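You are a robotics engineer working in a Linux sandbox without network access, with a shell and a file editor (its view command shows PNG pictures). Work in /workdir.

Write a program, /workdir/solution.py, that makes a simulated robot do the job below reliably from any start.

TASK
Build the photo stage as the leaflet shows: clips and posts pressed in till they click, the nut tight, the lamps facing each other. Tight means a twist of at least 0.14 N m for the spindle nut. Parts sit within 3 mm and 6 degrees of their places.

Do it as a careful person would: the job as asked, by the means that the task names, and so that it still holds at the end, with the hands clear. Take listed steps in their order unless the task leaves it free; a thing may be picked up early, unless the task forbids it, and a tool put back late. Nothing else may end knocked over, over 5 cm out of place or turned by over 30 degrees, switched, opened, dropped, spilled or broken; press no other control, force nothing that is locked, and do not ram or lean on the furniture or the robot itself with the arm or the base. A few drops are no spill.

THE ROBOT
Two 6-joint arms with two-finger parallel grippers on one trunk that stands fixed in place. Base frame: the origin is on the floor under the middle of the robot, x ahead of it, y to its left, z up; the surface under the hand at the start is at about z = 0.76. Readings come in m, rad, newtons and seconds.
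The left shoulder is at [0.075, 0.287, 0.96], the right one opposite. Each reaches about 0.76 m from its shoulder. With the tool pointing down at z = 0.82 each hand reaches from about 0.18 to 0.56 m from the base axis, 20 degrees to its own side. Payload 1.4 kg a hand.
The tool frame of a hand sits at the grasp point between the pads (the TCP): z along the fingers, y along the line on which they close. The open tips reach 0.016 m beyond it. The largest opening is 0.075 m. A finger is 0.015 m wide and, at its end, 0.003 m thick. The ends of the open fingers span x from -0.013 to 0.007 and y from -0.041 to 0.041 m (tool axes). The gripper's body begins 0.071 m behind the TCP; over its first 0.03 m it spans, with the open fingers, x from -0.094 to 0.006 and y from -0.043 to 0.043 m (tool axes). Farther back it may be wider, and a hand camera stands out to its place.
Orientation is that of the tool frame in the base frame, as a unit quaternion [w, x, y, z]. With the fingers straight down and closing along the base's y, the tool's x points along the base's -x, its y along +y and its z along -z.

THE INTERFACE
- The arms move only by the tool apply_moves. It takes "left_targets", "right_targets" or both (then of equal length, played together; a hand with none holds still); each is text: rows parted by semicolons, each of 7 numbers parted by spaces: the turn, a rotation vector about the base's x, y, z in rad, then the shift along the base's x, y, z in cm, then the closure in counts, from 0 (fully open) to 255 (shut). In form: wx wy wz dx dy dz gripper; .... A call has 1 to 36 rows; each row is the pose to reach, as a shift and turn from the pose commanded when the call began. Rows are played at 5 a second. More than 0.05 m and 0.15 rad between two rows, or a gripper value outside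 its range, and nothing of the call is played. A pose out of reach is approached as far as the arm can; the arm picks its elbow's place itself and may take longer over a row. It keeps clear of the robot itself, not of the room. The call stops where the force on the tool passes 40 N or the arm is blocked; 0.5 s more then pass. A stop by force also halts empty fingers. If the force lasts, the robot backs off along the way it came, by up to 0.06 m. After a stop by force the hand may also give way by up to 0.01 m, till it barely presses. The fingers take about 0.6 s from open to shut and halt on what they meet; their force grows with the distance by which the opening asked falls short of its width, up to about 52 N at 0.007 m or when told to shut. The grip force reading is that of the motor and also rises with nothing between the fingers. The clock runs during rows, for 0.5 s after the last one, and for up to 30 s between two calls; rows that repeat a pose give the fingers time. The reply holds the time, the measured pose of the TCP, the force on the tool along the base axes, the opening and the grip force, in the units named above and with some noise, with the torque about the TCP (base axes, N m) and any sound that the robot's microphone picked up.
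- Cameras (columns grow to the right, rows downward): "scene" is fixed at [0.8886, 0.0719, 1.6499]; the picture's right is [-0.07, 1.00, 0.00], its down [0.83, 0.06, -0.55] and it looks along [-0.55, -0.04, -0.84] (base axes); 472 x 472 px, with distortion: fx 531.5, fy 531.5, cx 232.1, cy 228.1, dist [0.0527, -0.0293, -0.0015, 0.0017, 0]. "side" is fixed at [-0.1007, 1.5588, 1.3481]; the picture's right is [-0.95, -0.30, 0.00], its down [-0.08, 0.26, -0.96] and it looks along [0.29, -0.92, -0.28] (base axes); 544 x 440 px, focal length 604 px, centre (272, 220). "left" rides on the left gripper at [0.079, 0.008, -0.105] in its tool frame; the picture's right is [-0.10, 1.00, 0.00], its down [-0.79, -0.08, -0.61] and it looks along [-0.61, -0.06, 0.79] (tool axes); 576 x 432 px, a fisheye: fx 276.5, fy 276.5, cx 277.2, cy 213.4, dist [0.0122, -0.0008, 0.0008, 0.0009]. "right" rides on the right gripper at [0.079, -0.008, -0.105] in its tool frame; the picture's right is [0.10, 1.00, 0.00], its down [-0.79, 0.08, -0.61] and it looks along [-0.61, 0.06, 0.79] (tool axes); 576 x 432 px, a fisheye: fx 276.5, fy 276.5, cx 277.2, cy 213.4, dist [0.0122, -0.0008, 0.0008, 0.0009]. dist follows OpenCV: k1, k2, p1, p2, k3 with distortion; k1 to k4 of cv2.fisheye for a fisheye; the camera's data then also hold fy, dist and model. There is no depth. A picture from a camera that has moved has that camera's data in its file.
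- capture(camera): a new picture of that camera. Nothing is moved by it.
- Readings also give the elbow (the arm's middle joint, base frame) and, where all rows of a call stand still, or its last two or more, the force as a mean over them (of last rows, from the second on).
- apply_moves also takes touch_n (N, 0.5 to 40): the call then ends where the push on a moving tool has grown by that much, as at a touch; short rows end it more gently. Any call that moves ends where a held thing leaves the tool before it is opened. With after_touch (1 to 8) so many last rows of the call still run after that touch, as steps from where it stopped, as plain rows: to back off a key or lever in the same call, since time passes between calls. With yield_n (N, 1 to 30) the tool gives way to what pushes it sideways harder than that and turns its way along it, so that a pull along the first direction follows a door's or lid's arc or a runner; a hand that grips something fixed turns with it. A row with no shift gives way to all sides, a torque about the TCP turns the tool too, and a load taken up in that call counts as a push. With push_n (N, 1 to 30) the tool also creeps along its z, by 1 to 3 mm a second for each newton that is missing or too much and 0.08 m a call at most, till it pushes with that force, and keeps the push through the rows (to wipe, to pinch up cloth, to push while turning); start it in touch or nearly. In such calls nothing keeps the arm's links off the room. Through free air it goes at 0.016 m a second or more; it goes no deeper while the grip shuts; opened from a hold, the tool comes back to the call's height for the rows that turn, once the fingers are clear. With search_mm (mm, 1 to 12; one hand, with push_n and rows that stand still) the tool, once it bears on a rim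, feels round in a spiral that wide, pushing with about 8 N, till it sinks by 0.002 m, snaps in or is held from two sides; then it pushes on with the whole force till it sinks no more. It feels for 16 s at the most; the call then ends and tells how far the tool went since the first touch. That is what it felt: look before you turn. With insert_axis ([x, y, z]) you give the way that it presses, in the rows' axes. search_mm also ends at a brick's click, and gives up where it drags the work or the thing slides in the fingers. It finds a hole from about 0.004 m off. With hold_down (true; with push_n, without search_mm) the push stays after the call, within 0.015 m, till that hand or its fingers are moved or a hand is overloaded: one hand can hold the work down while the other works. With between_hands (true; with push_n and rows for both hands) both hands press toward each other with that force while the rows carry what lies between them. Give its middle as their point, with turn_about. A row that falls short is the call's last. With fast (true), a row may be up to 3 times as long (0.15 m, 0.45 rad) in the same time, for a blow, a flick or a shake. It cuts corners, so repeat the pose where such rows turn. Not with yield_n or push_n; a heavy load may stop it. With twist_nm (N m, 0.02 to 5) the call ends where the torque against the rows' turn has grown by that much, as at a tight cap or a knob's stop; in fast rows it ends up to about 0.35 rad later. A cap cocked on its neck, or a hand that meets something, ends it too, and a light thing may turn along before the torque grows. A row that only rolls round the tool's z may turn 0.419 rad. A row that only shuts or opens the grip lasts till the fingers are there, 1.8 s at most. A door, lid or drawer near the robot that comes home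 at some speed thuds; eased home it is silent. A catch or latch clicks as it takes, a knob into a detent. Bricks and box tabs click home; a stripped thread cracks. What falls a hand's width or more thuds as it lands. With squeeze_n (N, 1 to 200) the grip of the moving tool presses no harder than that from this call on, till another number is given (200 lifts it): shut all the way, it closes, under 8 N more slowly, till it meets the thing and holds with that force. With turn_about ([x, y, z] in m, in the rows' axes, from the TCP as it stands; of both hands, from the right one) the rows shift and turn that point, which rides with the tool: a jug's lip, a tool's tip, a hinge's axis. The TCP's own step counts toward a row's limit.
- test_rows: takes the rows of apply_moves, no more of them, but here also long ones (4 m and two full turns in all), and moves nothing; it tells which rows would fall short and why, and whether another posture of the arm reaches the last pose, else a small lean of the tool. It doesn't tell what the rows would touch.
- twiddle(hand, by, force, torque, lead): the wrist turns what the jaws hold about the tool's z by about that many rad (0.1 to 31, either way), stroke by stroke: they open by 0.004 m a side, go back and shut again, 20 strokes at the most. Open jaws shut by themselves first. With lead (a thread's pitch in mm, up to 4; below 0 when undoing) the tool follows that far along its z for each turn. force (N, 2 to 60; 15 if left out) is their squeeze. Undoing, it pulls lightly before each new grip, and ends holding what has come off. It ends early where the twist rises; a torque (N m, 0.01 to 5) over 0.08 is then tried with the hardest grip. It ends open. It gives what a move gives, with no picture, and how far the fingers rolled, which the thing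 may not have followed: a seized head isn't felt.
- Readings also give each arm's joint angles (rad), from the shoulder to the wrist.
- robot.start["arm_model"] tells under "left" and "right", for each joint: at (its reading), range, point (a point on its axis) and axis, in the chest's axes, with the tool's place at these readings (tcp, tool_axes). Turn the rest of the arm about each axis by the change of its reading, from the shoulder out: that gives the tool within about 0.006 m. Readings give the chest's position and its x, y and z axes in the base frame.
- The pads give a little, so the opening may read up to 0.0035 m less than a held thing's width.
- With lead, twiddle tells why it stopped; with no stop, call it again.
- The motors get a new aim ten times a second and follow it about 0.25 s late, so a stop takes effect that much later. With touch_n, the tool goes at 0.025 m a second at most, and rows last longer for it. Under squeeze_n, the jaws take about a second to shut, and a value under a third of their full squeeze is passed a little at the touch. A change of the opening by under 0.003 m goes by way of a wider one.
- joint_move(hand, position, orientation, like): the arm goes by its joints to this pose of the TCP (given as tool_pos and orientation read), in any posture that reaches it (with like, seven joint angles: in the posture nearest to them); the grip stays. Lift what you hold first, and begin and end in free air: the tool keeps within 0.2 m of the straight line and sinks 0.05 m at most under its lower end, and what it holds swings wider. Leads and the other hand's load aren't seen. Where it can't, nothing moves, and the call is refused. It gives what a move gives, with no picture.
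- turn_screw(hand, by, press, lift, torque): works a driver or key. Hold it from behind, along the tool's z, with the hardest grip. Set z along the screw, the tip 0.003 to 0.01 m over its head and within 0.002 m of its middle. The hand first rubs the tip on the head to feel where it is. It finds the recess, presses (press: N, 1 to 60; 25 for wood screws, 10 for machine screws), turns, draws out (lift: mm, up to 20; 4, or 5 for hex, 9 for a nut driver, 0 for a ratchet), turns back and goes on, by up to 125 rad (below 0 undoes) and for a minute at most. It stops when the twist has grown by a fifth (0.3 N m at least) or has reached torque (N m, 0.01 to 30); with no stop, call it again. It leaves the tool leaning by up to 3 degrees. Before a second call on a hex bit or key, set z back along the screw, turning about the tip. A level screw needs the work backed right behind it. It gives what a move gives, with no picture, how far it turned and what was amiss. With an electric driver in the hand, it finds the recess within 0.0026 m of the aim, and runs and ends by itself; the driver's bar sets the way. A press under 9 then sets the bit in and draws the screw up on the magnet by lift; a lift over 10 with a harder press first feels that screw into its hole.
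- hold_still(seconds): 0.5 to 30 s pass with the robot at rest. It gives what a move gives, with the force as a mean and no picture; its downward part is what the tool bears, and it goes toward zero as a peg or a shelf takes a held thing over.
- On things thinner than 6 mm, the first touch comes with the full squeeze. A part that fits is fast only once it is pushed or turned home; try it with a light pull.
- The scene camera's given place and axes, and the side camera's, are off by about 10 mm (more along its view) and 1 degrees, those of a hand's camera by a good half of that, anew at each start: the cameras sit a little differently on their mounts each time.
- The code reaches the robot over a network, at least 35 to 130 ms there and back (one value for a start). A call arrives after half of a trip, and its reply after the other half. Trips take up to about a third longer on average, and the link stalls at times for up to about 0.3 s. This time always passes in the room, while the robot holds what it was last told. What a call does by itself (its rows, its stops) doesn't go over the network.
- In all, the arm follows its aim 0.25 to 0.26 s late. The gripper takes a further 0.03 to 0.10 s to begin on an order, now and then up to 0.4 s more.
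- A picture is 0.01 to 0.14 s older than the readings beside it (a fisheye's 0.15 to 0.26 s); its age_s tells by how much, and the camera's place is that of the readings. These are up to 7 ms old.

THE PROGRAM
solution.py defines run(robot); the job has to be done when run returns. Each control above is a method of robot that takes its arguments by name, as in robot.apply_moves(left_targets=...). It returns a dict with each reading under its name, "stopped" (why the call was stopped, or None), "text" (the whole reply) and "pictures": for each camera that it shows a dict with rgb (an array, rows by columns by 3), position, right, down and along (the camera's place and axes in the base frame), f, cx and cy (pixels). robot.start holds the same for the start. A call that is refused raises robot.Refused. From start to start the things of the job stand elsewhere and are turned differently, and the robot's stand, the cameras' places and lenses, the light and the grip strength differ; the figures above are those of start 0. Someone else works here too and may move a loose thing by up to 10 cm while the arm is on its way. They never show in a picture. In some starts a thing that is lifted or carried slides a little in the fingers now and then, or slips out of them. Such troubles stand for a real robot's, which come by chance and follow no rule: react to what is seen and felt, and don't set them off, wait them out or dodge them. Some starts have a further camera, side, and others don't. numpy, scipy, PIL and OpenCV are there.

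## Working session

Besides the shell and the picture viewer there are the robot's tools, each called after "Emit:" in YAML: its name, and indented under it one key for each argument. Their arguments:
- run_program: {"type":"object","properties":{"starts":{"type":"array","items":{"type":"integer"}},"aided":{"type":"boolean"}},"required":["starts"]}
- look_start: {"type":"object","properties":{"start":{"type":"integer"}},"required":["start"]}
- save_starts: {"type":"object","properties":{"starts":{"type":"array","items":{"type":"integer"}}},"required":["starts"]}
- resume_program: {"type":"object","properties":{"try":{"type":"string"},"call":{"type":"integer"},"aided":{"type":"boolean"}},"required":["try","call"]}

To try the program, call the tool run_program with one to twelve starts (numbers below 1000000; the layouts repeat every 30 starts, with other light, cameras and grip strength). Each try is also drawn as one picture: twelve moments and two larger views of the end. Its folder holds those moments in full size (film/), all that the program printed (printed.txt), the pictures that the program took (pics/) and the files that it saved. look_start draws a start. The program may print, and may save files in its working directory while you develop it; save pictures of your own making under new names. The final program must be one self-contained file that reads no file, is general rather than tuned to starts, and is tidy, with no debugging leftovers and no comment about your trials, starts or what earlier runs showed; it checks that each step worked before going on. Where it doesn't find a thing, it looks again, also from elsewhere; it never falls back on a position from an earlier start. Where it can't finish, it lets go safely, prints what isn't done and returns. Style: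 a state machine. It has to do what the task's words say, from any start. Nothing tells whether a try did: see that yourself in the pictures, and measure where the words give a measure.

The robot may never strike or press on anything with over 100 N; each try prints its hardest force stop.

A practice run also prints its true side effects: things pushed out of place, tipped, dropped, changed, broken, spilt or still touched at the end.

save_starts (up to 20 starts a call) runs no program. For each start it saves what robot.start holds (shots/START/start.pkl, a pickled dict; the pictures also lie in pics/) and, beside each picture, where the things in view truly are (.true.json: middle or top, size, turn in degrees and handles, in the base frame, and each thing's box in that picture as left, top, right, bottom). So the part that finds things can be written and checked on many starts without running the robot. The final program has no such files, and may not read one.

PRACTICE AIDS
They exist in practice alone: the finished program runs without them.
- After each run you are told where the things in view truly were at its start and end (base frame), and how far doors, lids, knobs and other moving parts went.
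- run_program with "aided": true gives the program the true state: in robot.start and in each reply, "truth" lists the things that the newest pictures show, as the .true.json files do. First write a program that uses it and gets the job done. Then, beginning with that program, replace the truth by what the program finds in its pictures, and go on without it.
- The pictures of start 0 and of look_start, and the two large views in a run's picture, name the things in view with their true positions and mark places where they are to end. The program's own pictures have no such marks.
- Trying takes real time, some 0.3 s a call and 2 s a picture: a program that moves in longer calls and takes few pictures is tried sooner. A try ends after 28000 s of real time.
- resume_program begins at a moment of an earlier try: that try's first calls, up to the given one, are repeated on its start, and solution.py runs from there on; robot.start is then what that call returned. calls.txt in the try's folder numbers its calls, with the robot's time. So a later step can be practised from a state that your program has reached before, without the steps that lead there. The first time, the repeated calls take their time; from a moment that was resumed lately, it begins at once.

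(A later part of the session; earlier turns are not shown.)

```bash
cd /workdir; cat src/world.py src/find.py src/room.py src/seats.py src/survey.py
```

```text
# ---------------------------------------------------------------- what is known of the arms and the things
# One Kalman filter holds each arm's errors and each thing's pose. An arm's errors are: joint offsets,
# give under load, play, shift and tilt of its foot, the camera's mount, and a rest that changes as it moves.

OFFSETS, GIVE, PLAY, FOOT, MOUNT, REST = (slice(a, b) for a, b in zip((0, 6, 12, 18, 23, 29), (6, 12, 18, 23, 29, 35)))
ARM_ERRORS = np.r_[[0] * 6, 1, 2, 2, 7, 7, 7, -3, -1.6, -0.5, -2, -3.3, -4.6, [0] * 17] / 1000
ARM_SPREAD = np.r_[[35] * 6, 1, 1.5, 1.5, 4, 4, 4, [2] * 6, 15, 15, 8, 8, 8, 6, 6, 6, 5, 5, 5,
                   2.5, 2.5, 2.5, 0.6, 0.6, 0.6] / 1000


def camera_mount(hand):
    s = SIDE[hand]
    u, _, vt = np.linalg.svd(np.array([[-0.0975 * s, 0.9952, 0], [-0.7868, -0.0770 * s, -0.6123],
                                       [-0.6093, -0.0597 * s, 0.7907]]).T)
    return pose(u @ vt, [0.079, 0.0077 * s, -0.1046])


MOUNTS = {hand: camera_mount(hand) for hand in HANDS}


class Thing:
    """A thing of some kind; T is its pose on its parent, which is the room (None), a hand or another thing."""

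    def __init__(self, name, k):
        self.name, self.kind, self.k, self.solids = name, KINDS[name], k, KINDS[name].solids
        self.parent, self.T, self.found = None, np.eye(4), False


class World:
    def __init__(self, arms):
        self.arms, self.things = arms, []
        self.k = {hand: np.arange(35) + 35 * i for i, hand in enumerate(HANDS)}
        self.errors = {hand: ARM_ERRORS.copy() for hand in HANDS}
        self.P = np.diag(np.tile(ARM_SPREAD, 2) ** 2)
        self.seen_at = {hand: arms[hand].q for hand in HANDS}

    def add(self, name):
        n = len(self.P)
        self.P = np.pad(self.P, (0, 6))
        self.things.append(Thing(name, np.arange(n, n + 6)))
        return self.things[-1]

    def put(self, thing, parent, T, cov):
        """Notes where a thing is, and forgets what was known of its pose."""
        thing.parent, thing.T, thing.found = parent, T, True
        self.P[thing.k], self.P[:, thing.k] = 0, 0
        self.P[np.ix_(thing.k, thing.k)] = cov

    def loosen(self, thing, cov):
        self.P[np.ix_(thing.k, thing.k)] += cov

    def foot(self, hand, x):
        return nudged(pose(None, shoulder(hand)), np.r_[x[FOOT][:2], 0, x[FOOT][2:]]) @ pose(None, -shoulder(hand))

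    def tool(self, hand, e=0):
        """The true pose of a tool, as far as it is known; e is added to the arm's errors."""
        arm, x = self.arms[hand], self.errors[hand] + e
        angles = arm.q + x[OFFSETS] + x[GIVE] * arm.load + x[PLAY] * arm.play
        return nudged(self.foot(hand, x) @ forward(hand, angles), x[REST])

    def rough_tool(self, hand, q):
        x = self.errors[hand]
        return self.foot(hand, x) @ forward(hand, q + x[OFFSETS])

    def joints_for(self, hand, T, exact=True):
        """The readings at which a tool truly has the pose T, or None."""
        x = self.errors[hand]
        angles = inverse(hand, inv(self.foot(hand, x)) @ nudged(T, -x[REST]))
        if angles is None:
            return None
        q = angles - x[OFFSETS]
        return q - x[GIVE] * weight_torque(hand, q) - x[PLAY] * self.arms[hand].play if exact else q

    def pose(self, who, e=None):
        """Pose in the room of a hand or a thing; e is added to the state."""
        if who is None:
            return np.eye(4)
        if who in HANDS:
            return self.tool(who, 0 if e is None else e[self.k[who]])
        return self.pose(who.parent, e) @ (who.T if e is None else nudged(who.T, e[who.k]))

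    def mount(self, hand, e=None):
        return nudged(MOUNTS[hand], self.errors[hand][MOUNT] + (0 if e is None else e[self.k[hand][MOUNT]]))

    def camera(self, hand, e=None):
        return self.pose(hand, e) @ self.mount(hand, e)

    def states_of(self, who):
        return [] if who is None else list(self.k[who]) if who in HANDS else list(who.k) + self.states_of(who.parent)

    def slopes(self, function, *whom):
        """How a pose, given as a function of the state, moves with the states of hands and things."""
        H, T = np.zeros((6, len(self.P))), function(None)
        for k in set(sum((self.states_of(who) for who in whom), [])):
            e = np.zeros(len(self.P))
            e[k] = 1e-5
            H[:, k] = offset(function(e), T) / 1e-5
        return H

    def sight(self, hand, thing):
        """How a thing would seem to move before a hand's camera with the states."""
        cam = self.camera(hand)
        return self.slopes(lambda e: cam @ inv(self.camera(hand, e)) @ self.pose(thing, e), hand, thing)

    def age(self):
        """Lets each arm's rest error fade with the way that the arm has gone."""
        for hand, arm in self.arms.items():
            keep, k = np.exp(-np.linalg.norm(arm.q - self.seen_at[hand]) / 0.6), self.k[hand][REST]
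            self.errors[hand][REST] *= keep
            self.P[k] *= keep
            self.P[:, k] *= keep
            self.P[k, k] += (1 - keep ** 2) * ARM_SPREAD[REST] ** 2
            self.seen_at[hand] = arm.q

    def learn(self, H, info, pull, noise):
        """Takes in a measurement of H times the state, given by its information and its pull."""
        damp = np.linalg.inv(np.eye(len(info)) + info @ noise)
        info, pull = damp @ info, damp @ pull
        cross = self.P @ H.T
        gain = cross @ np.linalg.inv(np.eye(len(info)) + info @ H @ cross)
        e = gain @ pull
        self.P -= gain @ info @ cross.T
        self.P = (self.P + self.P.T) / 2
        for hand in HANDS:
            self.errors[hand] += e[self.k[hand]]
        for thing in self.things:
            thing.T = nudged(thing.T, e[thing.k])

    def bodies(self, but=None):
        """All that could hide a thing from a camera."""
        hands = [(finger_solids(round(arm.width * 1000)), self.pose(hand)) for hand, arm in self.arms.items()]
        return hands + [(t.solids, self.pose(t)) for t in self.things if t.found and t is not but]

    def match(self, view, thing, start=None, search=True, wider=0):
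        """Fits a thing's outline to a picture near where it is thought to be."""
        H = self.sight(view.hand, thing)
        cov = 2 * H @ self.P @ H.T + spread(0.3, 0.3, 0.4, 0.4) + wider
        match = fit(view, self.camera(view.hand), thing.solids, self.pose(thing), cov, self.bodies(thing),
                    start, search)
        match.H = H
        return match

    def believe(self, view, thing, match):
        """Takes in a match; blur makes a thing's size, and so its distance, the less sure the smaller it is."""
        ray = match.T[:3, 3] - self.camera(view.hand)[:3, 3]
        pixels = np.ptp(match.line.at(match.T)[0], axis=0).max() / 2 + 1
        noise = np.diag(np.r_[[0.1 / pixels] * 3, [0.1 * np.linalg.norm(ray) / view.f[0]] * 3] ** 2)
        noise[3:, 3:] += np.outer(ray, ray) * (0.25 / pixels) ** 2
        self.learn(match.H, match.info, match.pull, noise)

    def check_mount(self, view):
        """Learns how a camera sits from the open fingers in its picture."""
        hand = view.hand
        cam = self.mount(hand)
        H = self.slopes(lambda e: cam @ inv(self.mount(hand, e)), hand)
        match = fit(view, cam, self.arms[hand].width, np.eye(4), 2 * H @ self.P @ H.T + spread(0.1, 0.1, 0.3, 0.3),
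                    outline=FingerOutline)
        if match.quality > 0.8:
            self.learn(H, match.info, match.pull, spread(0.05, 0.05, 0.1, 0.1))
        return match.quality > 0.8


# ---------------------------------------------------------------- finding things in pictures

def socket_spots(view):
    """Pixels of dark holes within bright, colourless rims, the clearest first."""
    grey = view.img.min(2)
    spots = []
    for size in (7, 13, 25):
        shut = cv2.morphologyEx(grey, cv2.MORPH_CLOSE, cv2.getStructuringElement(cv2.MORPH_ELLIPSE, (size, size)))
        opened = cv2.morphologyEx(shut, cv2.MORPH_OPEN, np.ones((2 * size + 5, 2 * size + 5), np.uint8))
        holes = ((shut - grey > 0.4 * shut) & (shut > 1.25 * opened + 12)).astype(np.uint8)
        n, labels, stats, centres = cv2.connectedComponentsWithStats(holes)
        for i in range(1, n):
            x, y, w, h, area = stats[i]
            if area < max(4, 0.5 * w * h) or max(w, h) > 2.2 * size or not view.inside(centres[i], 6):
                continue
            a = np.linspace(0, 2 * np.pi, 16, endpoint=False)
            ring = np.c_[np.cos(a) * (w + 1), np.sin(a) * (h + 1)] / 2
            cuts = view.sample(centres[i] + np.linspace(0.9, 3.2, 14)[:, None, None] * ring, grey)
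            rim, ground = cuts[:9].max(0), cuts[7:].min(0)
            clear = np.percentile((rim - np.maximum(ground, grey[labels == i].min())) / (rim + 10), 20)
            if clear > 0.15:
                spots.append((clear, centres[i]))
    kept = []
    for _, uv in sorted(spots, key=lambda spot: -spot[0]):
        if all(np.linalg.norm(uv - other) > 6 for other in kept):
            kept.append(uv)
    return np.array(kept[:14]).reshape(-1, 2)


def base_guesses(view, cam):
    """Poses of the base at which three or four of its sockets lie on spots, the best first."""
    uv = socket_spots(view)
    uv = uv[(view.bearing(uv) @ cam[2, :3]) < -0.2]
    at = view.on_level(uv, BASE_TOP, cam)[:, :2] @ [1, 1j]
    marks = np.array(POST_SOCKETS + CLIP_SOCKETS) @ [0.001, 0.001j]
    guesses = {}
    for i, j in itertools.permutations(range(len(at)), 2):
        for a, b in itertools.combinations(range(4), 2):
            turn = (at[j] - at[i]) / (marks[b] - marks[a])
            miss = np.abs(at[i] + turn * (marks[:, None] - marks[a]) - at)
            hit, nearest = miss.min(1) < 0.02, miss.argmin(1)
            if abs(np.log(abs(turn))) < 0.25 and hit.sum() >= 3:
                centre = at[i] - turn * marks[a]
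                T = pose(rz(np.angle(turn)), [centre.real, centre.imag, BASE_TOP])
                guesses[tuple(np.where(hit, nearest, -1))] = T
    ranked = []
    for pairs, T0 in guesses.items():
        pairs, T = np.array(pairs), T0
        P, goal = np.c_[marks.real, marks.imag, np.zeros(4)][pairs >= 0], uv[pairs[pairs >= 0]]
        prior = np.linalg.inv(spread(3, 20, 50, 20))
        for _ in range(5):
            now = view.project(apply(T, P), cam).ravel()
            J = np.array([view.project(apply(nudged(T, e), P), cam).ravel() - now for e in np.eye(6) * 1e-5]).T / 1e-5
            T = nudged(T, np.linalg.solve(J.T @ J + prior, J.T @ (goal.ravel() - now) - prior @ offset(T, T0)))
        cost = ((view.project(apply(T, P), cam) - goal) ** 2).sum() + offset(T, T0) @ prior @ offset(T, T0)
        ranked.append((cost - 10 * len(P), T))
    return [T for _, T in sorted(ranked, key=lambda guess: guess[0])[:4]]


# ---------------------------------------------------------------- keeping clear

STAND = [box('black', (-90, 158), (-450, 450), (790, 860))] + [Disc('black', 48, 860, 1000, (60, y)) for y in (-300, 300)]
RAISE = np.array([0, -1.0, 0, 1.0, 0, 0])


@functools.lru_cache(None)
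def hand_balls(hand, width):
    """Balls (x, y, z, radius) that fill a hand, in its tool frame; the width is in mm."""
    balls = []
    for z in (16, 12, 8, 3, -3, -10, -18, -27, -37, -48, -60, -70):
        back, thick = max(-6 - (16 - z) * 0.885, -80), np.interp(z, (-70, -44, -14, 16), (27, 21, 8.5, 2.8))
        for x in np.linspace(back, 6.3, int((6.3 - back) / (6 + (16 - z) / 11)) + 1):
            balls += [(x, s * (width / 2 + y), z, 0) for s in (-1, 1) for y in (0, thick)]
    balls += [(x, y, -80, 11) for x in np.linspace(-85, -3, 6) for y in np.linspace(-37, 37, 6)]
    balls += [(-44, 0, z, 33) for z in (-110, -138, -166)] + [(x, 0, -116, 10) for x in range(-5, 75, 15)]
    balls.append((86, 8 * SIDE[hand], -114, 22))
    return np.array(balls) / 1000


def moved(T, balls):
    return np.c_[apply(T, balls[:, :3]), balls[:, 3]]


def balls_gap(A, B):
    return (cdist(A[:, :3], B[:, :3]) - A[:, 3:] - B[:, 3]).min()


def arm_balls(hand, q):
    """Balls along the wrist and the forearm, then five along the upper arm."""
    P, axes, _ = chain(hand, q)
    links = [[P[4] + 0.04 * axes[4], (P[3] + P[4]) / 2], np.linspace(P[3], P[2], 6)[:-1], np.linspace(P[2], P[1], 6)[:-1]]
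    return np.c_[np.concatenate(links), np.full(12, 0.036)]


class Room:
    """What one hand has to keep clear of, as things stand now; "but" leaves things out."""

    def __init__(self, world, hand, but=(), other=True):
        self.world, self.hand = world, hand
        bodies = [(STAND, np.eye(4))]
        bodies += [(t.solids, world.pose(t)) for t in world.things if t.found and t.parent != hand and t not in but]
        self.solids = [(s, inv(T)) for solids, T in bodies for s in solids if s.thick]
        self.middles = np.array([apply(inv(T), s.middle) for s, T in self.solids])
        self.sizes = np.array([s.size for s, _ in self.solids])
        self.load = [np.pad(apply(t.T, t.kind.skin), ((0, 0), (0, 1))) for t in world.things
                     if t.found and t.parent == hand and t not in but]
        self.other = None
        if other:
            mate = world.arms[OTHER[hand]]
            self.other = self.balls(mate.hand, mate.q, world.tool(mate.hand), mate.width)

    def balls(self, hand, q, T, width, load=()):
        return np.concatenate([moved(T, b) for b in [hand_balls(hand, round(width * 1000))] + list(load)]
                              + [arm_balls(hand, q)])

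    def clearance(self, q, width, T=None, far=0.03):
        """The least gap between the hand with its load and anything else, up to far."""
        T = self.world.rough_tool(self.hand, q) if T is None else T
        balls = self.balls(self.hand, q, T, width, self.load)
        P, r = balls[:-5, :3], balls[:-5, 3]
        least = min(far, (P[:, 2] - r).min() - TABLE, balls_gap(balls[:-12], balls[-5:]))
        near = cdist(self.middles, P) - r - self.sizes[:, None] < least
        for i in np.flatnonzero(near.any(1)):
            solid, into = self.solids[i]
            least = min(least, (solid.depth(apply(into, P[near[i]])) - r[near[i]]).min())
        if self.other is not None and balls_gap(balls[::4], self.other[::4]) < 0.1:
            least = min(least, balls_gap(balls, self.other) - 0.003)
        return least

    def passable(self, a, b, width, margin):
        n = int(np.abs((b - a) * [0.6, 0.6, 0.5, 0.3, 0.25, 0.15]).sum() / 0.02) + 2
        order = sorted(range(1, n), key=lambda i: -(i & -i))
        return all(self.clearance(a + (b - a) * i / n, width) >= margin for i in order)

    def route(self, a, b, width):
        """Corners of a free way between two sets of joint angles, or None."""
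        margin = min(0.02, 0.8 * self.clearance(a, width), 0.8 * self.clearance(b, width))
        margin = margin if margin > 0 else 1.3 * margin - 0.001

        def free(p, q):
            return leeway(q) > -0.03 and self.clearance(q, width) >= margin and self.passable(p, q, width, margin)

        if free(a, b):
            return [a, b]
        trees = [[[q]] + [[q, q + i * RAISE] for i in (0.15, 0.35, 0.6) if free(q, q + i * RAISE)] for q in (a, b)]
        for first, last in sorted(itertools.product(*trees), key=lambda ends: ends[1][-1][3] + ends[0][-1][3]):
            if free(first[-1], last[-1]):
                return first + last[::-1]
        rng = np.random.default_rng(0)
        for i in range(500):
            tree, others = trees[i % 2], trees[1 - i % 2]
            branch = tree[rng.integers(len(tree))]
            q = branch[-1] + rng.choice([0.1, 0.2, 0.4]) * (rng.normal(0, 1, 6) + 0.4 * RAISE)
            if leeway(q) > 0.03 and free(branch[-1], q):
                tree.append(branch + [q])
                other = min(others, key=lambda way: np.abs(way[-1] - q)[:5].sum())
                if free(q, other[-1]):
                    way = (tree[-1] + other[::-1])[::1 - 2 * (i % 2)]
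                    for k in range(len(way) - 2, 0, -1):
                        if free(way[k - 1], way[k + 1]):
                            del way[k]
                    return way
        return None


def viewpoints(world, hand, target, near, far, count=150, leans=(-0.5, 0.7), aside=0.2, seed=0):
    """Joint angles and tool poses from which a hand's camera has a point in the free part of its picture."""
    rng = np.random.default_rng(seed)
    out = np.arctan2(*(target - shoulder(hand))[1::-1])
    for _ in range(count):
        R = tool_pose((0, 0, 0), out + rng.uniform(-1.8, 1.8), rng.uniform(*leans))[:3, :3] @ rx(rng.uniform(-0.4, 0.4))
        ray = R @ unit([-rng.uniform(0.12, 0.36), rng.uniform(-aside, aside), 1])
        T = pose(R, target - ray * rng.uniform(near, far) - R @ MOUNTS[hand][:3, 3])
        q = world.joints_for(hand, T, False)
        if leeway(q) > 0.08:
            yield q, T


# ---------------------------------------------------------------- the job, as the leaflet shows it

class Step:
    """A part and its seat: the step whose part carries it (else the base), its pose there (mm, degrees),
    how far it slides in, from how high over that it is lined up, and how it is made fast."""

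    def __init__(self, title, name, host, point, yaw, entry, hover=14, fix=None):
        self.title, self.name, self.host, self.fix = title, name, host, fix
        self.seat = pose(rz(np.radians(yaw)), np.array(point) / 1000)
        self.entry, self.hover = entry / 1000, hover / 1000
        self.thing, self.done = None, False


def leaflet_steps():
    steps = [Step('bearing ring', 'ring', None, SPINDLE + (0,), 0, 36.6),
             Step('platter', 'platter', None, SPINDLE + (10,), 0, 26.6),
             Step('spindle nut', 'nut', None, SPINDLE + (27,), 0, 9.6, fix='screw'),
             Step('plinth', 'plinth', None, SPINDLE + (15,), 0, 12, 24)]
    posts = [Step(side + ' post', 'post', None, at + (-13,), 0, 13, fix='click') for side, at in zip(HANDS, POST_SOCKETS)]
    clips = [Step(side + ' clip', 'clip', None, at + (-11,), 90, 11, fix='click') for side, at in zip(HANDS, CLIP_SOCKETS)]
    lamps = [Step(side + ' lamp', 'lamp', post, (0, 0, 73.3), -90 * SIDE[side], 11.7) for side, post in zip(HANDS, posts)]
    filters = [Step(name + ' filter', name, lamp, (13.6, 0, 2.9), 0, 33.1) for name, lamp in zip(('orange', 'blue'), lamps)]
    backdrop = Step('backdrop', 'backdrop', None, (CLIP_SOCKETS[0][0], 0, 5.8), 90, 17.2)
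    return steps + posts + clips + lamps + filters + [backdrop]


# ---------------------------------------------------------------- getting one's bearings

class Surveyor(Body):
    """Learns the arms' errors from pictures of the base, and finds things."""

    def __init__(self, robot):
        super().__init__(robot)
        self.base, self.board = self.world.add('base'), self.world.add('board')
        self.shots = []

    def calibrate_mount(self, hand):
        for lean, y in ((1.0, 0.25), (1.2, 0.4), (0.8, 0.15), (1.4, 0.3)):
            self.travel_to(hand, tool_pose([0.42, y * SIDE[hand], 1.1], 0, lean))
            if self.world.check_mount(self.look(hand)):
                return
        raise Trouble('the %s camera does not show its fingers' % hand)

    def sight_base(self, view, searching):
        """Takes in the base from a picture; searching, also where it is far from where it was thought to be."""
        world, base, cam = self.world, self.base, self.world.camera(view.hand)
        matches = [world.match(view, base)] if base.found else []
        if searching and not any(m.quality > 0.75 for m in matches):
            for T in base_guesses(view, cam):
                guess = fit(view, cam, base.solids, T, spread(2, 1, 3, 5), world.bodies(base))
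                if guess.quality > 0.6 and not base.found:
                    yaw = np.arctan2(guess.T[1, 0], guess.T[0, 0])
                    world.put(base, None, pose(rz(yaw), np.r_[guess.T[:2, 3], BASE_TOP]), spread(0.05, 10, 50, 0.3))
                if guess.quality > 0.6:
                    matches.append(world.match(view, base, guess.T, False))
        best = max(matches, key=lambda m: m.quality, default=None)
        if best is None or best.quality < 0.6 or best.count < 60:
            return False
        world.believe(view, base, best)
        return True

    def shoot(self, hand):
        """A picture that is kept, with the arm's state, to be gone over again."""
        view = self.look(hand)
        self.shots.append((view, {h: copy.copy(arm) for h, arm in self.arms.items()}))
        return view

    def overlook(self, hand, target):
        """Goes high over a place, to look down on it as steeply as may be."""
        room = Room(self.world, hand)
        views = [(unit(target - (T @ MOUNTS[hand])[:3, 3])[2] + 0.1 * abs(q[5]), q)
                 for q, T in viewpoints(self.world, hand, target, 0.33, 0.42, 500, (-0.1, 0.7)) if T[2, 3] > 0.96]
        for _, q in sorted(views, key=lambda view: view[0]):
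            if room.clearance(q, OPENING, far=0.05) > 0.04:
                return self.travel(hand, q)
        raise Trouble('no view for the %s hand' % hand)

    def calibrate(self, hand, count=7):
        world, taken = self.world, []
        for x, y in ((0.47, 0.1), (0.47, -0.05), (0.47, 0.25), (0.35, 0.1), (0.58, 0.1)):
            self.overlook(hand, world.pose(self.base)[:3, 3] if self.base.found and x == 0.47 and y == 0.1
                          else np.array([x, y, BASE_TOP]))
            if self.sight_base(self.shoot(hand), True):
                taken.append(self.arms[hand].q)
                break
        else:
            raise Trouble('the base is not to be seen')
        room = Room(world, hand)
        choices = [q for q, T in viewpoints(world, hand, world.pose(self.base)[:3, 3], 0.24, 0.36, 400)
                   if T[2, 3] > 0.94 and T[0, 3] < world.pose(self.base)[0, 3] + 0.03
                   and room.clearance(q, OPENING, far=0.05) > 0.04]
        tried = list(taken)
        while len(taken) < count and len(tried) < 2 * count and choices:
            apart = cdist(np.array(choices) * [2, 1.5, 1.5, 1, 1, 0.5], np.array(tried) * [2, 1.5, 1.5, 1, 1, 0.5])
            tried.append(choices.pop(apart.min(1).argmax()))
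            self.travel(hand, tried[-1])
            if self.sight_base(self.shoot(hand), True):
                taken.append(tried[-1])
        if len(taken) < 4:
            raise Trouble('too few pictures of the base')

    def review(self):
        """Goes over the kept pictures again, now that the errors are roughly known."""
        world, now = self.world, dict(self.arms)
        for hand in HANDS:
            k = np.delete(world.k[hand], MOUNT)
            world.P[k], world.P[:, k] = 0, 0
            world.P[k, k] = (np.delete(ARM_SPREAD, MOUNT) * 0.7) ** 2
        world.put(self.base, None, self.base.T, spread(0.05, 1, 5, 0.3))
        for view, arms in self.shots:
            self.arms.update(arms)
            world.age()
            self.sight_base(view, True)
        self.arms.update(now)
        world.age()
```

```bash
cd /workdir; cat src/plan.py src/body.py
```

```text
# ---------------------------------------------------------------- choosing grasps

SIDE_GAP = 0.007
LIFT = 0.045
Option = collections.namedtuple('Option', 'cost hand grasp pose')
Plan = collections.namedtuple('Plan', 'take way then')


class Grasp:
    """A pose of the tool on a part, the point between the pads, and the part's width there."""

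    def __init__(self, T, point, width, cost=0.0, flat=False):
        self.T, self.point, self.width, self.cost, self.flat = T, point, width, cost, flat
        self.opening = min(OPENING, width + 2 * SIDE_GAP)


def hand_gap(hand, T, width, P):
    """How far some points are from a hand at the pose T."""
    P = apply(inv(T), P)
    return min(s.depth(P).min() for s in finger_solids(round(width * 1000)))


def hand_points(hand, T, width):
    balls = hand_balls(hand, round(width * 1000))
    return apply(T, balls[balls[:, 3] == 0, :3])


@functools.lru_cache(None)
def grasps_of(name):
    kind, grasps = KINDS[name], []
    for hold in kind.holds:
        frame = {'x': rz(np.pi / 2), 'y': np.eye(3), 'z': rx(np.pi / 2)}[hold.axis]
        flips = (0, np.pi) if len(kind.turns) == 1 or hold.axis == 'z' else (0,)
        for lean, flip in itertools.product(np.radians(np.arange(-180, 180, 6) + 2), flips):
            R = frame @ rz(flip) @ ry(-lean) @ DOWN
            T = pose(R, hold.point - hold.depth * R[:, 2])
            if hold.floor is not None:
                if abs(lean) > 0.85:
                    continue
                T[2, 3] += hold.floor - apply(T, [(-0.006, 0, 0.016), (0.0063, 0, 0.016)])[:, 2].min()
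            P = hand_points('left', T, hold.width + 0.002)
            palm = finger_solids(0)[2].depth(apply(inv(T), kind.skin)).min()
            if palm > 0.01 and min(s.depth(P).min() for s in kind.solids if s.thick) > 0:
                grasps.append(Grasp(T, apply(T, hold.depth * UP), hold.width, hold.cost, hold.floor is not None))
    return grasps


def hands_gap(giver, A, a, taker, B, b):
    """The gap between two hands with these poses and openings."""
    if balls_gap(*(moved(T, balls[balls[:, 3] > 0]) for T, balls in
                   ((A, hand_balls(giver, 0)), (B, hand_balls(taker, 0))))) < 0.006:
        return 0.0
    return min(hand_gap(giver, A, a, hand_points(taker, B, b)), hand_gap(taker, B, b, hand_points(giver, A, a)))


def backed(T, d):
    return T @ pose(None, -d * UP)


class Planner:
    """Finds how to bring a thing to a pose: straight, by way of the board, or from hand to hand."""

    def __init__(self, world, thing, board):
        self.world, self.thing, self.board, self.kind = world, thing, board, thing.kind
        self.rooms = {hand: Room(world, hand, but=[thing], other=False) for hand in HANDS}
        self.held = thing.parent in HANDS
        self.stances = {}

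    def effort(self, hand, grasp, P, rise, slack):
        T = P @ grasp.T
        if T[2, 2] > 0.2:
            return np.inf
        least = leeway(self.world.joints_for(hand, T, False))
        if least >= slack:
            least = min(least, 0.03 + leeway(self.world.joints_for(hand, shifted(T, rise * UP), False)))
        return np.inf if least < slack else 4 * max(0, 0.25 - least) + (1 + T[2, 2])

    def squeeze(self, hand, grasp, P, rise, need):
        """A cost for how little room an open hand has on its way down to a grasp."""
        least = 0.008
        for h in (0.0025, 0.02, rise):
            T = shifted(P @ grasp.T, h * UP)
            gap_here = self.rooms[hand].clearance(self.world.joints_for(hand, T, False), grasp.opening, T, 0.008)
            if gap_here < need:
                return np.inf
            least = min(least, gap_here + 0.004 * (grasp.flat and h < 0.01))
        return 100 * (0.008 - least)

    def best(self, hand, grasp, goals, rise, bound=np.inf, easy=False):
        """The cheapest of some (cost, pose) goals for one grasp, or None."""
        slack, need = (0.0, 0.0005) if easy else (0.03, 0.002)
        found = None
        efforts = [(cost + self.effort(hand, grasp, P, rise, slack), i) for i, (cost, P) in enumerate(goals)]
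        for cost, i in sorted(efforts):
            if cost >= bound:
                break
            cost += self.squeeze(hand, grasp, goals[i][1], rise, need)
            if cost < bound:
                bound, found = cost, Option(cost, hand, grasp, goals[i][1])
        return found

    def options(self, goals, rise):
        """All grasps that serve at one of the goals, the cheapest first."""
        found = [self.best(hand, grasp, goals, rise) for hand in HANDS for grasp in grasps_of(self.thing.name)]
        return sorted((o._replace(cost=o.cost + o.grasp.cost) for o in found if o), key=lambda o: o.cost)

    def alike(self, P, cost=0.0):
        return [(cost, P @ turn) for turn in self.kind.turns]

    def straight(self, starts, goals, rise):
        bound, found = np.inf, None
        for start in starts:
            end = self.best(start.hand, start.grasp, goals, rise, bound - start.cost, self.held)
            if end:
                bound, found = start.cost + end.cost, (start, end)
        return found

    def spots(self, count=5):
        """Free places on the board, within reach of both hands where that can be."""
        B, size = self.world.pose(self.board), self.kind.size
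        room = self.rooms['left']
        places = apply(B, [(x, y, 0) for x in np.arange(-0.135, 0.14, 0.015) for y in np.arange(-0.29, 0.3, 0.015)])
        inside = (np.abs(apply(inv(B), places)[:, :2]) < np.array([0.155, 0.315]) - size).all(1)
        free = np.min([s.depth(apply(into, places + 0.005 * UP)) for s, into in room.solids
                       if s is not self.board.solids[0]], axis=0) - size
        far = np.max([np.abs(np.linalg.norm((places - shoulder(h))[:, :2], axis=1) - 0.36) for h in HANDS], axis=0)
        costs = np.where(inside & (free > 0.008), 6 * far + 25 * np.maximum(0.04 - free, 0), np.inf)
        chosen = []
        for i in np.argsort(costs):
            if costs[i] < np.inf and len(chosen) < count and all(np.linalg.norm(places[i] - p) > 0.05 for p in chosen):
                chosen.append(places[i])
        return chosen

    def layings(self, rest):
        """Poses in which the thing could be put down in one way of lying."""
        upright = abs(rest[2, 2]) > 0.9
        yaws = np.arange(0, 2 * np.pi / (len(self.kind.turns) if upright else 1) - 0.01, np.pi / 9)
        return [pose(rz(yaw), spot) @ rest for spot in self.spots() for yaw in yaws]

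    def stops(self, rest, ends):
        """Where the thing could be put down so that one of the ending grasps can take it from there."""
        goals = []
        for P in self.layings(rest):
            bound = np.inf
            for end in ends[:30]:
                again = self.best(end.hand, end.grasp, self.alike(P), LIFT, bound - end.cost)
                bound = end.cost + again.cost if again else bound
            goals += self.alike(P, bound) if bound < np.inf else []
        return goals

    def meeting(self, start, taker, grasp):
        """Where in the air the thing could be while both hands hold it."""
        giver, world = start.hand, self.world
        if giver not in self.stances:
            rng, self.stances[giver] = np.random.default_rng(0), []
            for _ in range(2500):
                T = tool_pose(rng.uniform((0.3, -0.1, 0.95), (0.48, 0.1, 1.1)),
                              -SIDE[giver] * rng.uniform(-0.6, 2.2), rng.uniform(-0.3, 1.9))
                T[:3, :3] = T[:3, :3] @ rz(rng.uniform(-1.8, 1.8))
                qs = [world.joints_for(giver, backed(T, d), False) for d in (0, 0.04)]
                if min(map(leeway, qs)) > 0.12:
                    self.stances[giver].append((min(map(leeway, qs)), qs[0], T))
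        found, across = [], inv(start.grasp.T) @ grasp.T
        for least, q, T in self.stances[giver]:
            other = world.joints_for(taker, T @ across, False)
            if leeway(other) > 0.1:
                least = min(least, leeway(other), leeway(world.joints_for(taker, backed(T @ across, 0.05), False)))
                found += [(min(least, 0.35) - 0.3 * T[2, 3], len(found), q, T, other)] if least > 0.1 else []
        for _, _, q, T, other in sorted(found, reverse=True)[:25]:
            room, P = self.rooms[giver], T @ inv(start.grasp.T)
            mine, theirs = room.balls(giver, q, T, 0.02), room.balls(taker, other, T @ across, 0.02)
            if (min(balls_gap(mine[-12:], theirs), balls_gap(theirs[-12:], mine)) > 0.02
                    and apply(P, self.kind.skin)[:, 2].min() > 0.92 and room.clearance(q, 0.02, T) > 0.025
                    and self.rooms[taker].clearance(other, 0.02, T @ across) > 0.025):
                return P
        return None

    def through_air(self, starts, ends):
        need = 0.002 if self.held else 0.004
        pairs = []
        for start, turn in itertools.product(starts, self.kind.turns[::2 if self.kind.round else 1]):
            for end in ends:
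                along = start.grasp.T[:3, 2] @ turn[:3, :3] @ end.grasp.T[:3, 2]
                if end.hand != start.hand and along < 0.35:
                    pairs.append((start.cost + end.cost + max(along, -0.4), len(pairs), start, end, turn))
        searches = 0
        for _, _, start, end, turn in sorted(pairs)[:6000]:
            a, b = start.grasp, Grasp(turn @ end.grasp.T, apply(turn, end.grasp.point), end.grasp.width)
            if all(hands_gap(start.hand, backed(a.T, da), wa, end.hand, backed(b.T, db), wb) > need for da, wa, db, wb in
                   ((0, a.width, 0, b.opening), (0, a.opening, 0, b.width), (0, a.width, 0.012, b.opening),
                    (0.012, a.opening, 0, b.width))):
                P, searches = self.meeting(start, end.hand, b), searches + 1
                if P is not None:
                    return start, Option(end.cost, end.hand, b, P)
                if searches > 120:
                    break
        return None

    def plan(self, goal, rise, grasp=None, allowed=None):
        """The next grasp and what to do with it; grasp is the present one where the thing is held."""
        thing, now = self.thing, self.world.pose(self.thing)
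        starts = [Option(0.0, thing.parent, grasp, now)] if self.held else self.options(self.alike(now), LIFT)
        goals = self.alike(goal)
        fit_to_end = [s for s in starts if allowed is None or allowed(s)]
        found = self.straight(fit_to_end, goals, rise)
        if found:
            return Plan(found[0], 'seat', found[1])
        ends = [e for e in self.options(goals, rise) if allowed is None or allowed(e)]
        if not starts or not ends:
            raise Trouble('the %s or its place is out of reach' % thing.name)
        stands = [rest for rest in self.kind.rests if rest[2, 2] > 0.9]
        stops = self.stops(stands[0], ends) if stands else []
        found = self.straight(starts, stops, LIFT)
        if found:
            return Plan(found[0], 'board', found[1])
        found = self.through_air(starts, ends) or stops and self.through_air(starts, self.options(stops[::5], LIFT))
        if found:
            return Plan(found[0], 'air', found[1])
        rng = np.random.default_rng(int(1e6 * abs(now[0, 3])))
        anywhere = [goal for rest in self.kind.rests for P in self.layings(rest)
                    for goal in self.alike(P, rng.uniform(0, 2) - rest[2, 2])]
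        found = self.straight(starts[:12], anywhere, LIFT)
        if found:
            return Plan(found[0], 'board', found[1])
        raise Trouble('no way to bring the %s to its place' % thing.name)


# ---------------------------------------------------------------- moving and looking

def park_pose(hand):
    return tool_pose([0.28, 0.47 * SIDE[hand], 1.05], 0.6 * SIDE[hand], 0.4)


class Body:
    """The robot with what it knows: free moves, exact moves and pictures."""

    def __init__(self, robot):
        self.robot = robot
        self.arms = {hand: Arm(robot, hand) for hand in HANDS}
        self.world = World(self.arms)

    def joints_for(self, hand, T):
        q = self.world.joints_for(hand, T)
        if leeway(q) < -0.04:
            raise Trouble('out of reach of the %s hand' % hand)
        return q

    def travel(self, hand, q, width=None, but=(), polite=True):
        """Goes to joint angles by a free way, opening to a width; politely, the other hand first makes room."""
        arm, grip = self.arms[hand], None if width is None else counts(width)
        width = max(arm.width, width or 0)
        if polite:
            self.make_room(hand, [q])
        for _ in range(4):
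            if not arm.sure:
                arm.anchor()
            way = Room(self.world, hand, but).route(arm.q, q, width)
            if way is None and polite:
                self.park(OTHER[hand])
                way = Room(self.world, hand, but).route(arm.q, q, width)
            if way is None:
                raise Trouble('no free way for the %s hand' % hand)
            goals = []
            for a, b in zip(way, way[1:]):
                sweep = np.abs((b - a) * [0.5, 0.5, 0.45, 0.25, 0.2, 0.2]).max()
                n = int(sweep / 0.026) + 2
                goals += [a + (b - a) * (0.5 - 0.5 * np.cos(np.pi * (i + 1) / n)) for i in range(n)]
            done = arm.follow(goals, grip)
            self.world.age()
            if done:
                return
        raise Trouble('the %s hand was stopped on its way' % hand)

    def travel_to(self, hand, T, width=None, but=(), polite=True):
        self.travel(hand, self.joints_for(hand, T), width, but, polite)

    def park(self, hand):
        if gap(self.world.tool(hand), park_pose(hand))[0] > 0.05:
            self.travel_to(hand, park_pose(hand), polite=False)

    def make_room(self, hand, postures):
        """Parks the other hand if it is near any of these postures."""
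        room = Room(self.world, hand)
        if any(balls_gap(room.balls(hand, q, self.world.rough_tool(hand, q), OPENING, room.load), room.other) < 0.04
               for q in postures):
            self.park(OTHER[hand])

    def glide(self, hand, T, step=0.012):
        """Moves a tool along a straight line."""
        arm = self.arms[hand]
        if not arm.sure:
            arm.anchor()
        start = self.world.tool(hand)
        far, turn = gap(start, T)
        n = int(max(far / step, turn / 0.06)) + 2
        done = arm.follow([self.joints_for(hand, between(start, T, 0.5 - 0.5 * np.cos(np.pi * (i + 1) / n)))
                           for i in range(n)])
        self.world.age()
        return done

    def lift(self, hand, height):
        """Raises a tool straight up, by less where the arm is too short."""
        T = self.world.tool(hand)
        for h in np.arange(height, 0.004, -0.005):
            if leeway(self.world.joints_for(hand, shifted(T, h * UP))) > -0.02:
                return self.glide(hand, shifted(T, h * UP), 0.009)
        return False

    def miss(self, hand, T, point):
        """The nudge that would take a tool to the pose T, about a point that rides with it."""
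        return offset(T @ pose(None, point), self.world.tool(hand) @ pose(None, point))

    def slopes(self, hand, point):
        q = self.arms[hand].q + self.world.errors[hand][OFFSETS]
        return jacobian(hand, q, apply(forward(hand, q), point))

    def line_up(self, hand, T, point, within, turn_matters=True):
        """Sets the other joints so that a dip of the shoulder brings the tool to T; gives the miss that is left."""
        arm = self.arms[hand]
        weights = 1 / np.array([0.025, 0.025, 0.012 if turn_matters else 0.2, within, within, within])
        arm.ease()
        for attempt in range(10):
            e, J = self.miss(hand, T, point), self.slopes(hand, point)
            left = e - J[:, 1] * e[5] / J[5, 1]
            size = np.linalg.norm(left * weights)
            if size < 1.1 + 0.06 * attempt or attempt == 9:
                break
            best = None
            for joints in itertools.product((0, 1), (1,), (0, 1), (0, 1), (0, 1), (0, 1)):
                k = np.flatnonzero(joints)
                A = (J * weights[:, None])[:, k]
                dq = np.zeros(6)
                dq[k] = np.linalg.lstsq(A, e * weights, rcond=None)[0]
                cost = np.linalg.norm(A @ dq[k] - e * weights) + np.dot(joints, [0.7, 0, 1.0, 0.25, 0.15, 0.1])
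                if sum(joints) > 1 and (best is None or cost < best[0]):
                    best = cost, dq, np.array(joints, bool) & (np.arange(6) != 1)
            _, dq, joints = best
            sinks = -(J[5] * joints) @ dq
            if sinks > 0.002 and -e[5] - sinks < 0.009:
                arm.dip(sinks / J[5, 1], 0.01)
            if not arm.swing(arm.q + dq, joints):
                raise Trouble('the %s hand was stopped' % hand)
        self.world.age()
        return np.linalg.norm(left[3:])

    def dip(self, hand, depth, point=(0, 0, 0)):
        """Lowers a point on the shoulder's arc (or raises it, for a depth below zero)."""
        lever = -self.slopes(hand, point)[5, 1]
        return self.arms[hand].dip(depth / lever, 0.003 / lever)

    def push(self, hand, point, force, travel=0.0, wiggle=0.0, rows=5):
        """Presses a point down with a force and along some way, while the wrist may wiggle it."""
        arm, J, T = self.arms[hand], self.slopes(hand, point), self.world.tool(hand)
        ends = [self.world.joints_for(hand, shifted(T, -d * UP)) for d in (0, max(travel, 0.001))]
        way = np.zeros(6) if ends[0] is None or ends[1] is None else (ends[1] - ends[0]) / max(travel, 0.001)
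        ahead, back = arm.band(arm.q)
        goal = arm.q + np.where(way > 0, ahead, -back) * np.minimum(np.abs(way), 1) - J[5] * force / STIFFNESS
        aims = []
        for i in range(1, rows + 1):
            phase, fade = i * np.pi / 3, min(1, i / 2, (rows - i) / 3)
            shake = wiggle * fade * np.array([0, 0, 0, 0.02 * np.cos(phase), 0.016 * np.sin(phase), 0.016 * np.cos(phase / 2)])
            aims.append(arm.aim + (goal - arm.aim) * min(1, i / 3) + way * travel * min(1, i / (rows - 1)) + shake)
        return arm.send(aims)

    def look(self, hand):
        arm = self.arms[hand]
        for _ in range(4):
            before = arm.q
            arm.rest(1)
            if np.abs(arm.q - before).max() < 0.0025:
                break
        self.world.age()
        view = View(self.robot.capture(camera=hand)['pictures'][hand])
        view.hand = hand
        return view
```

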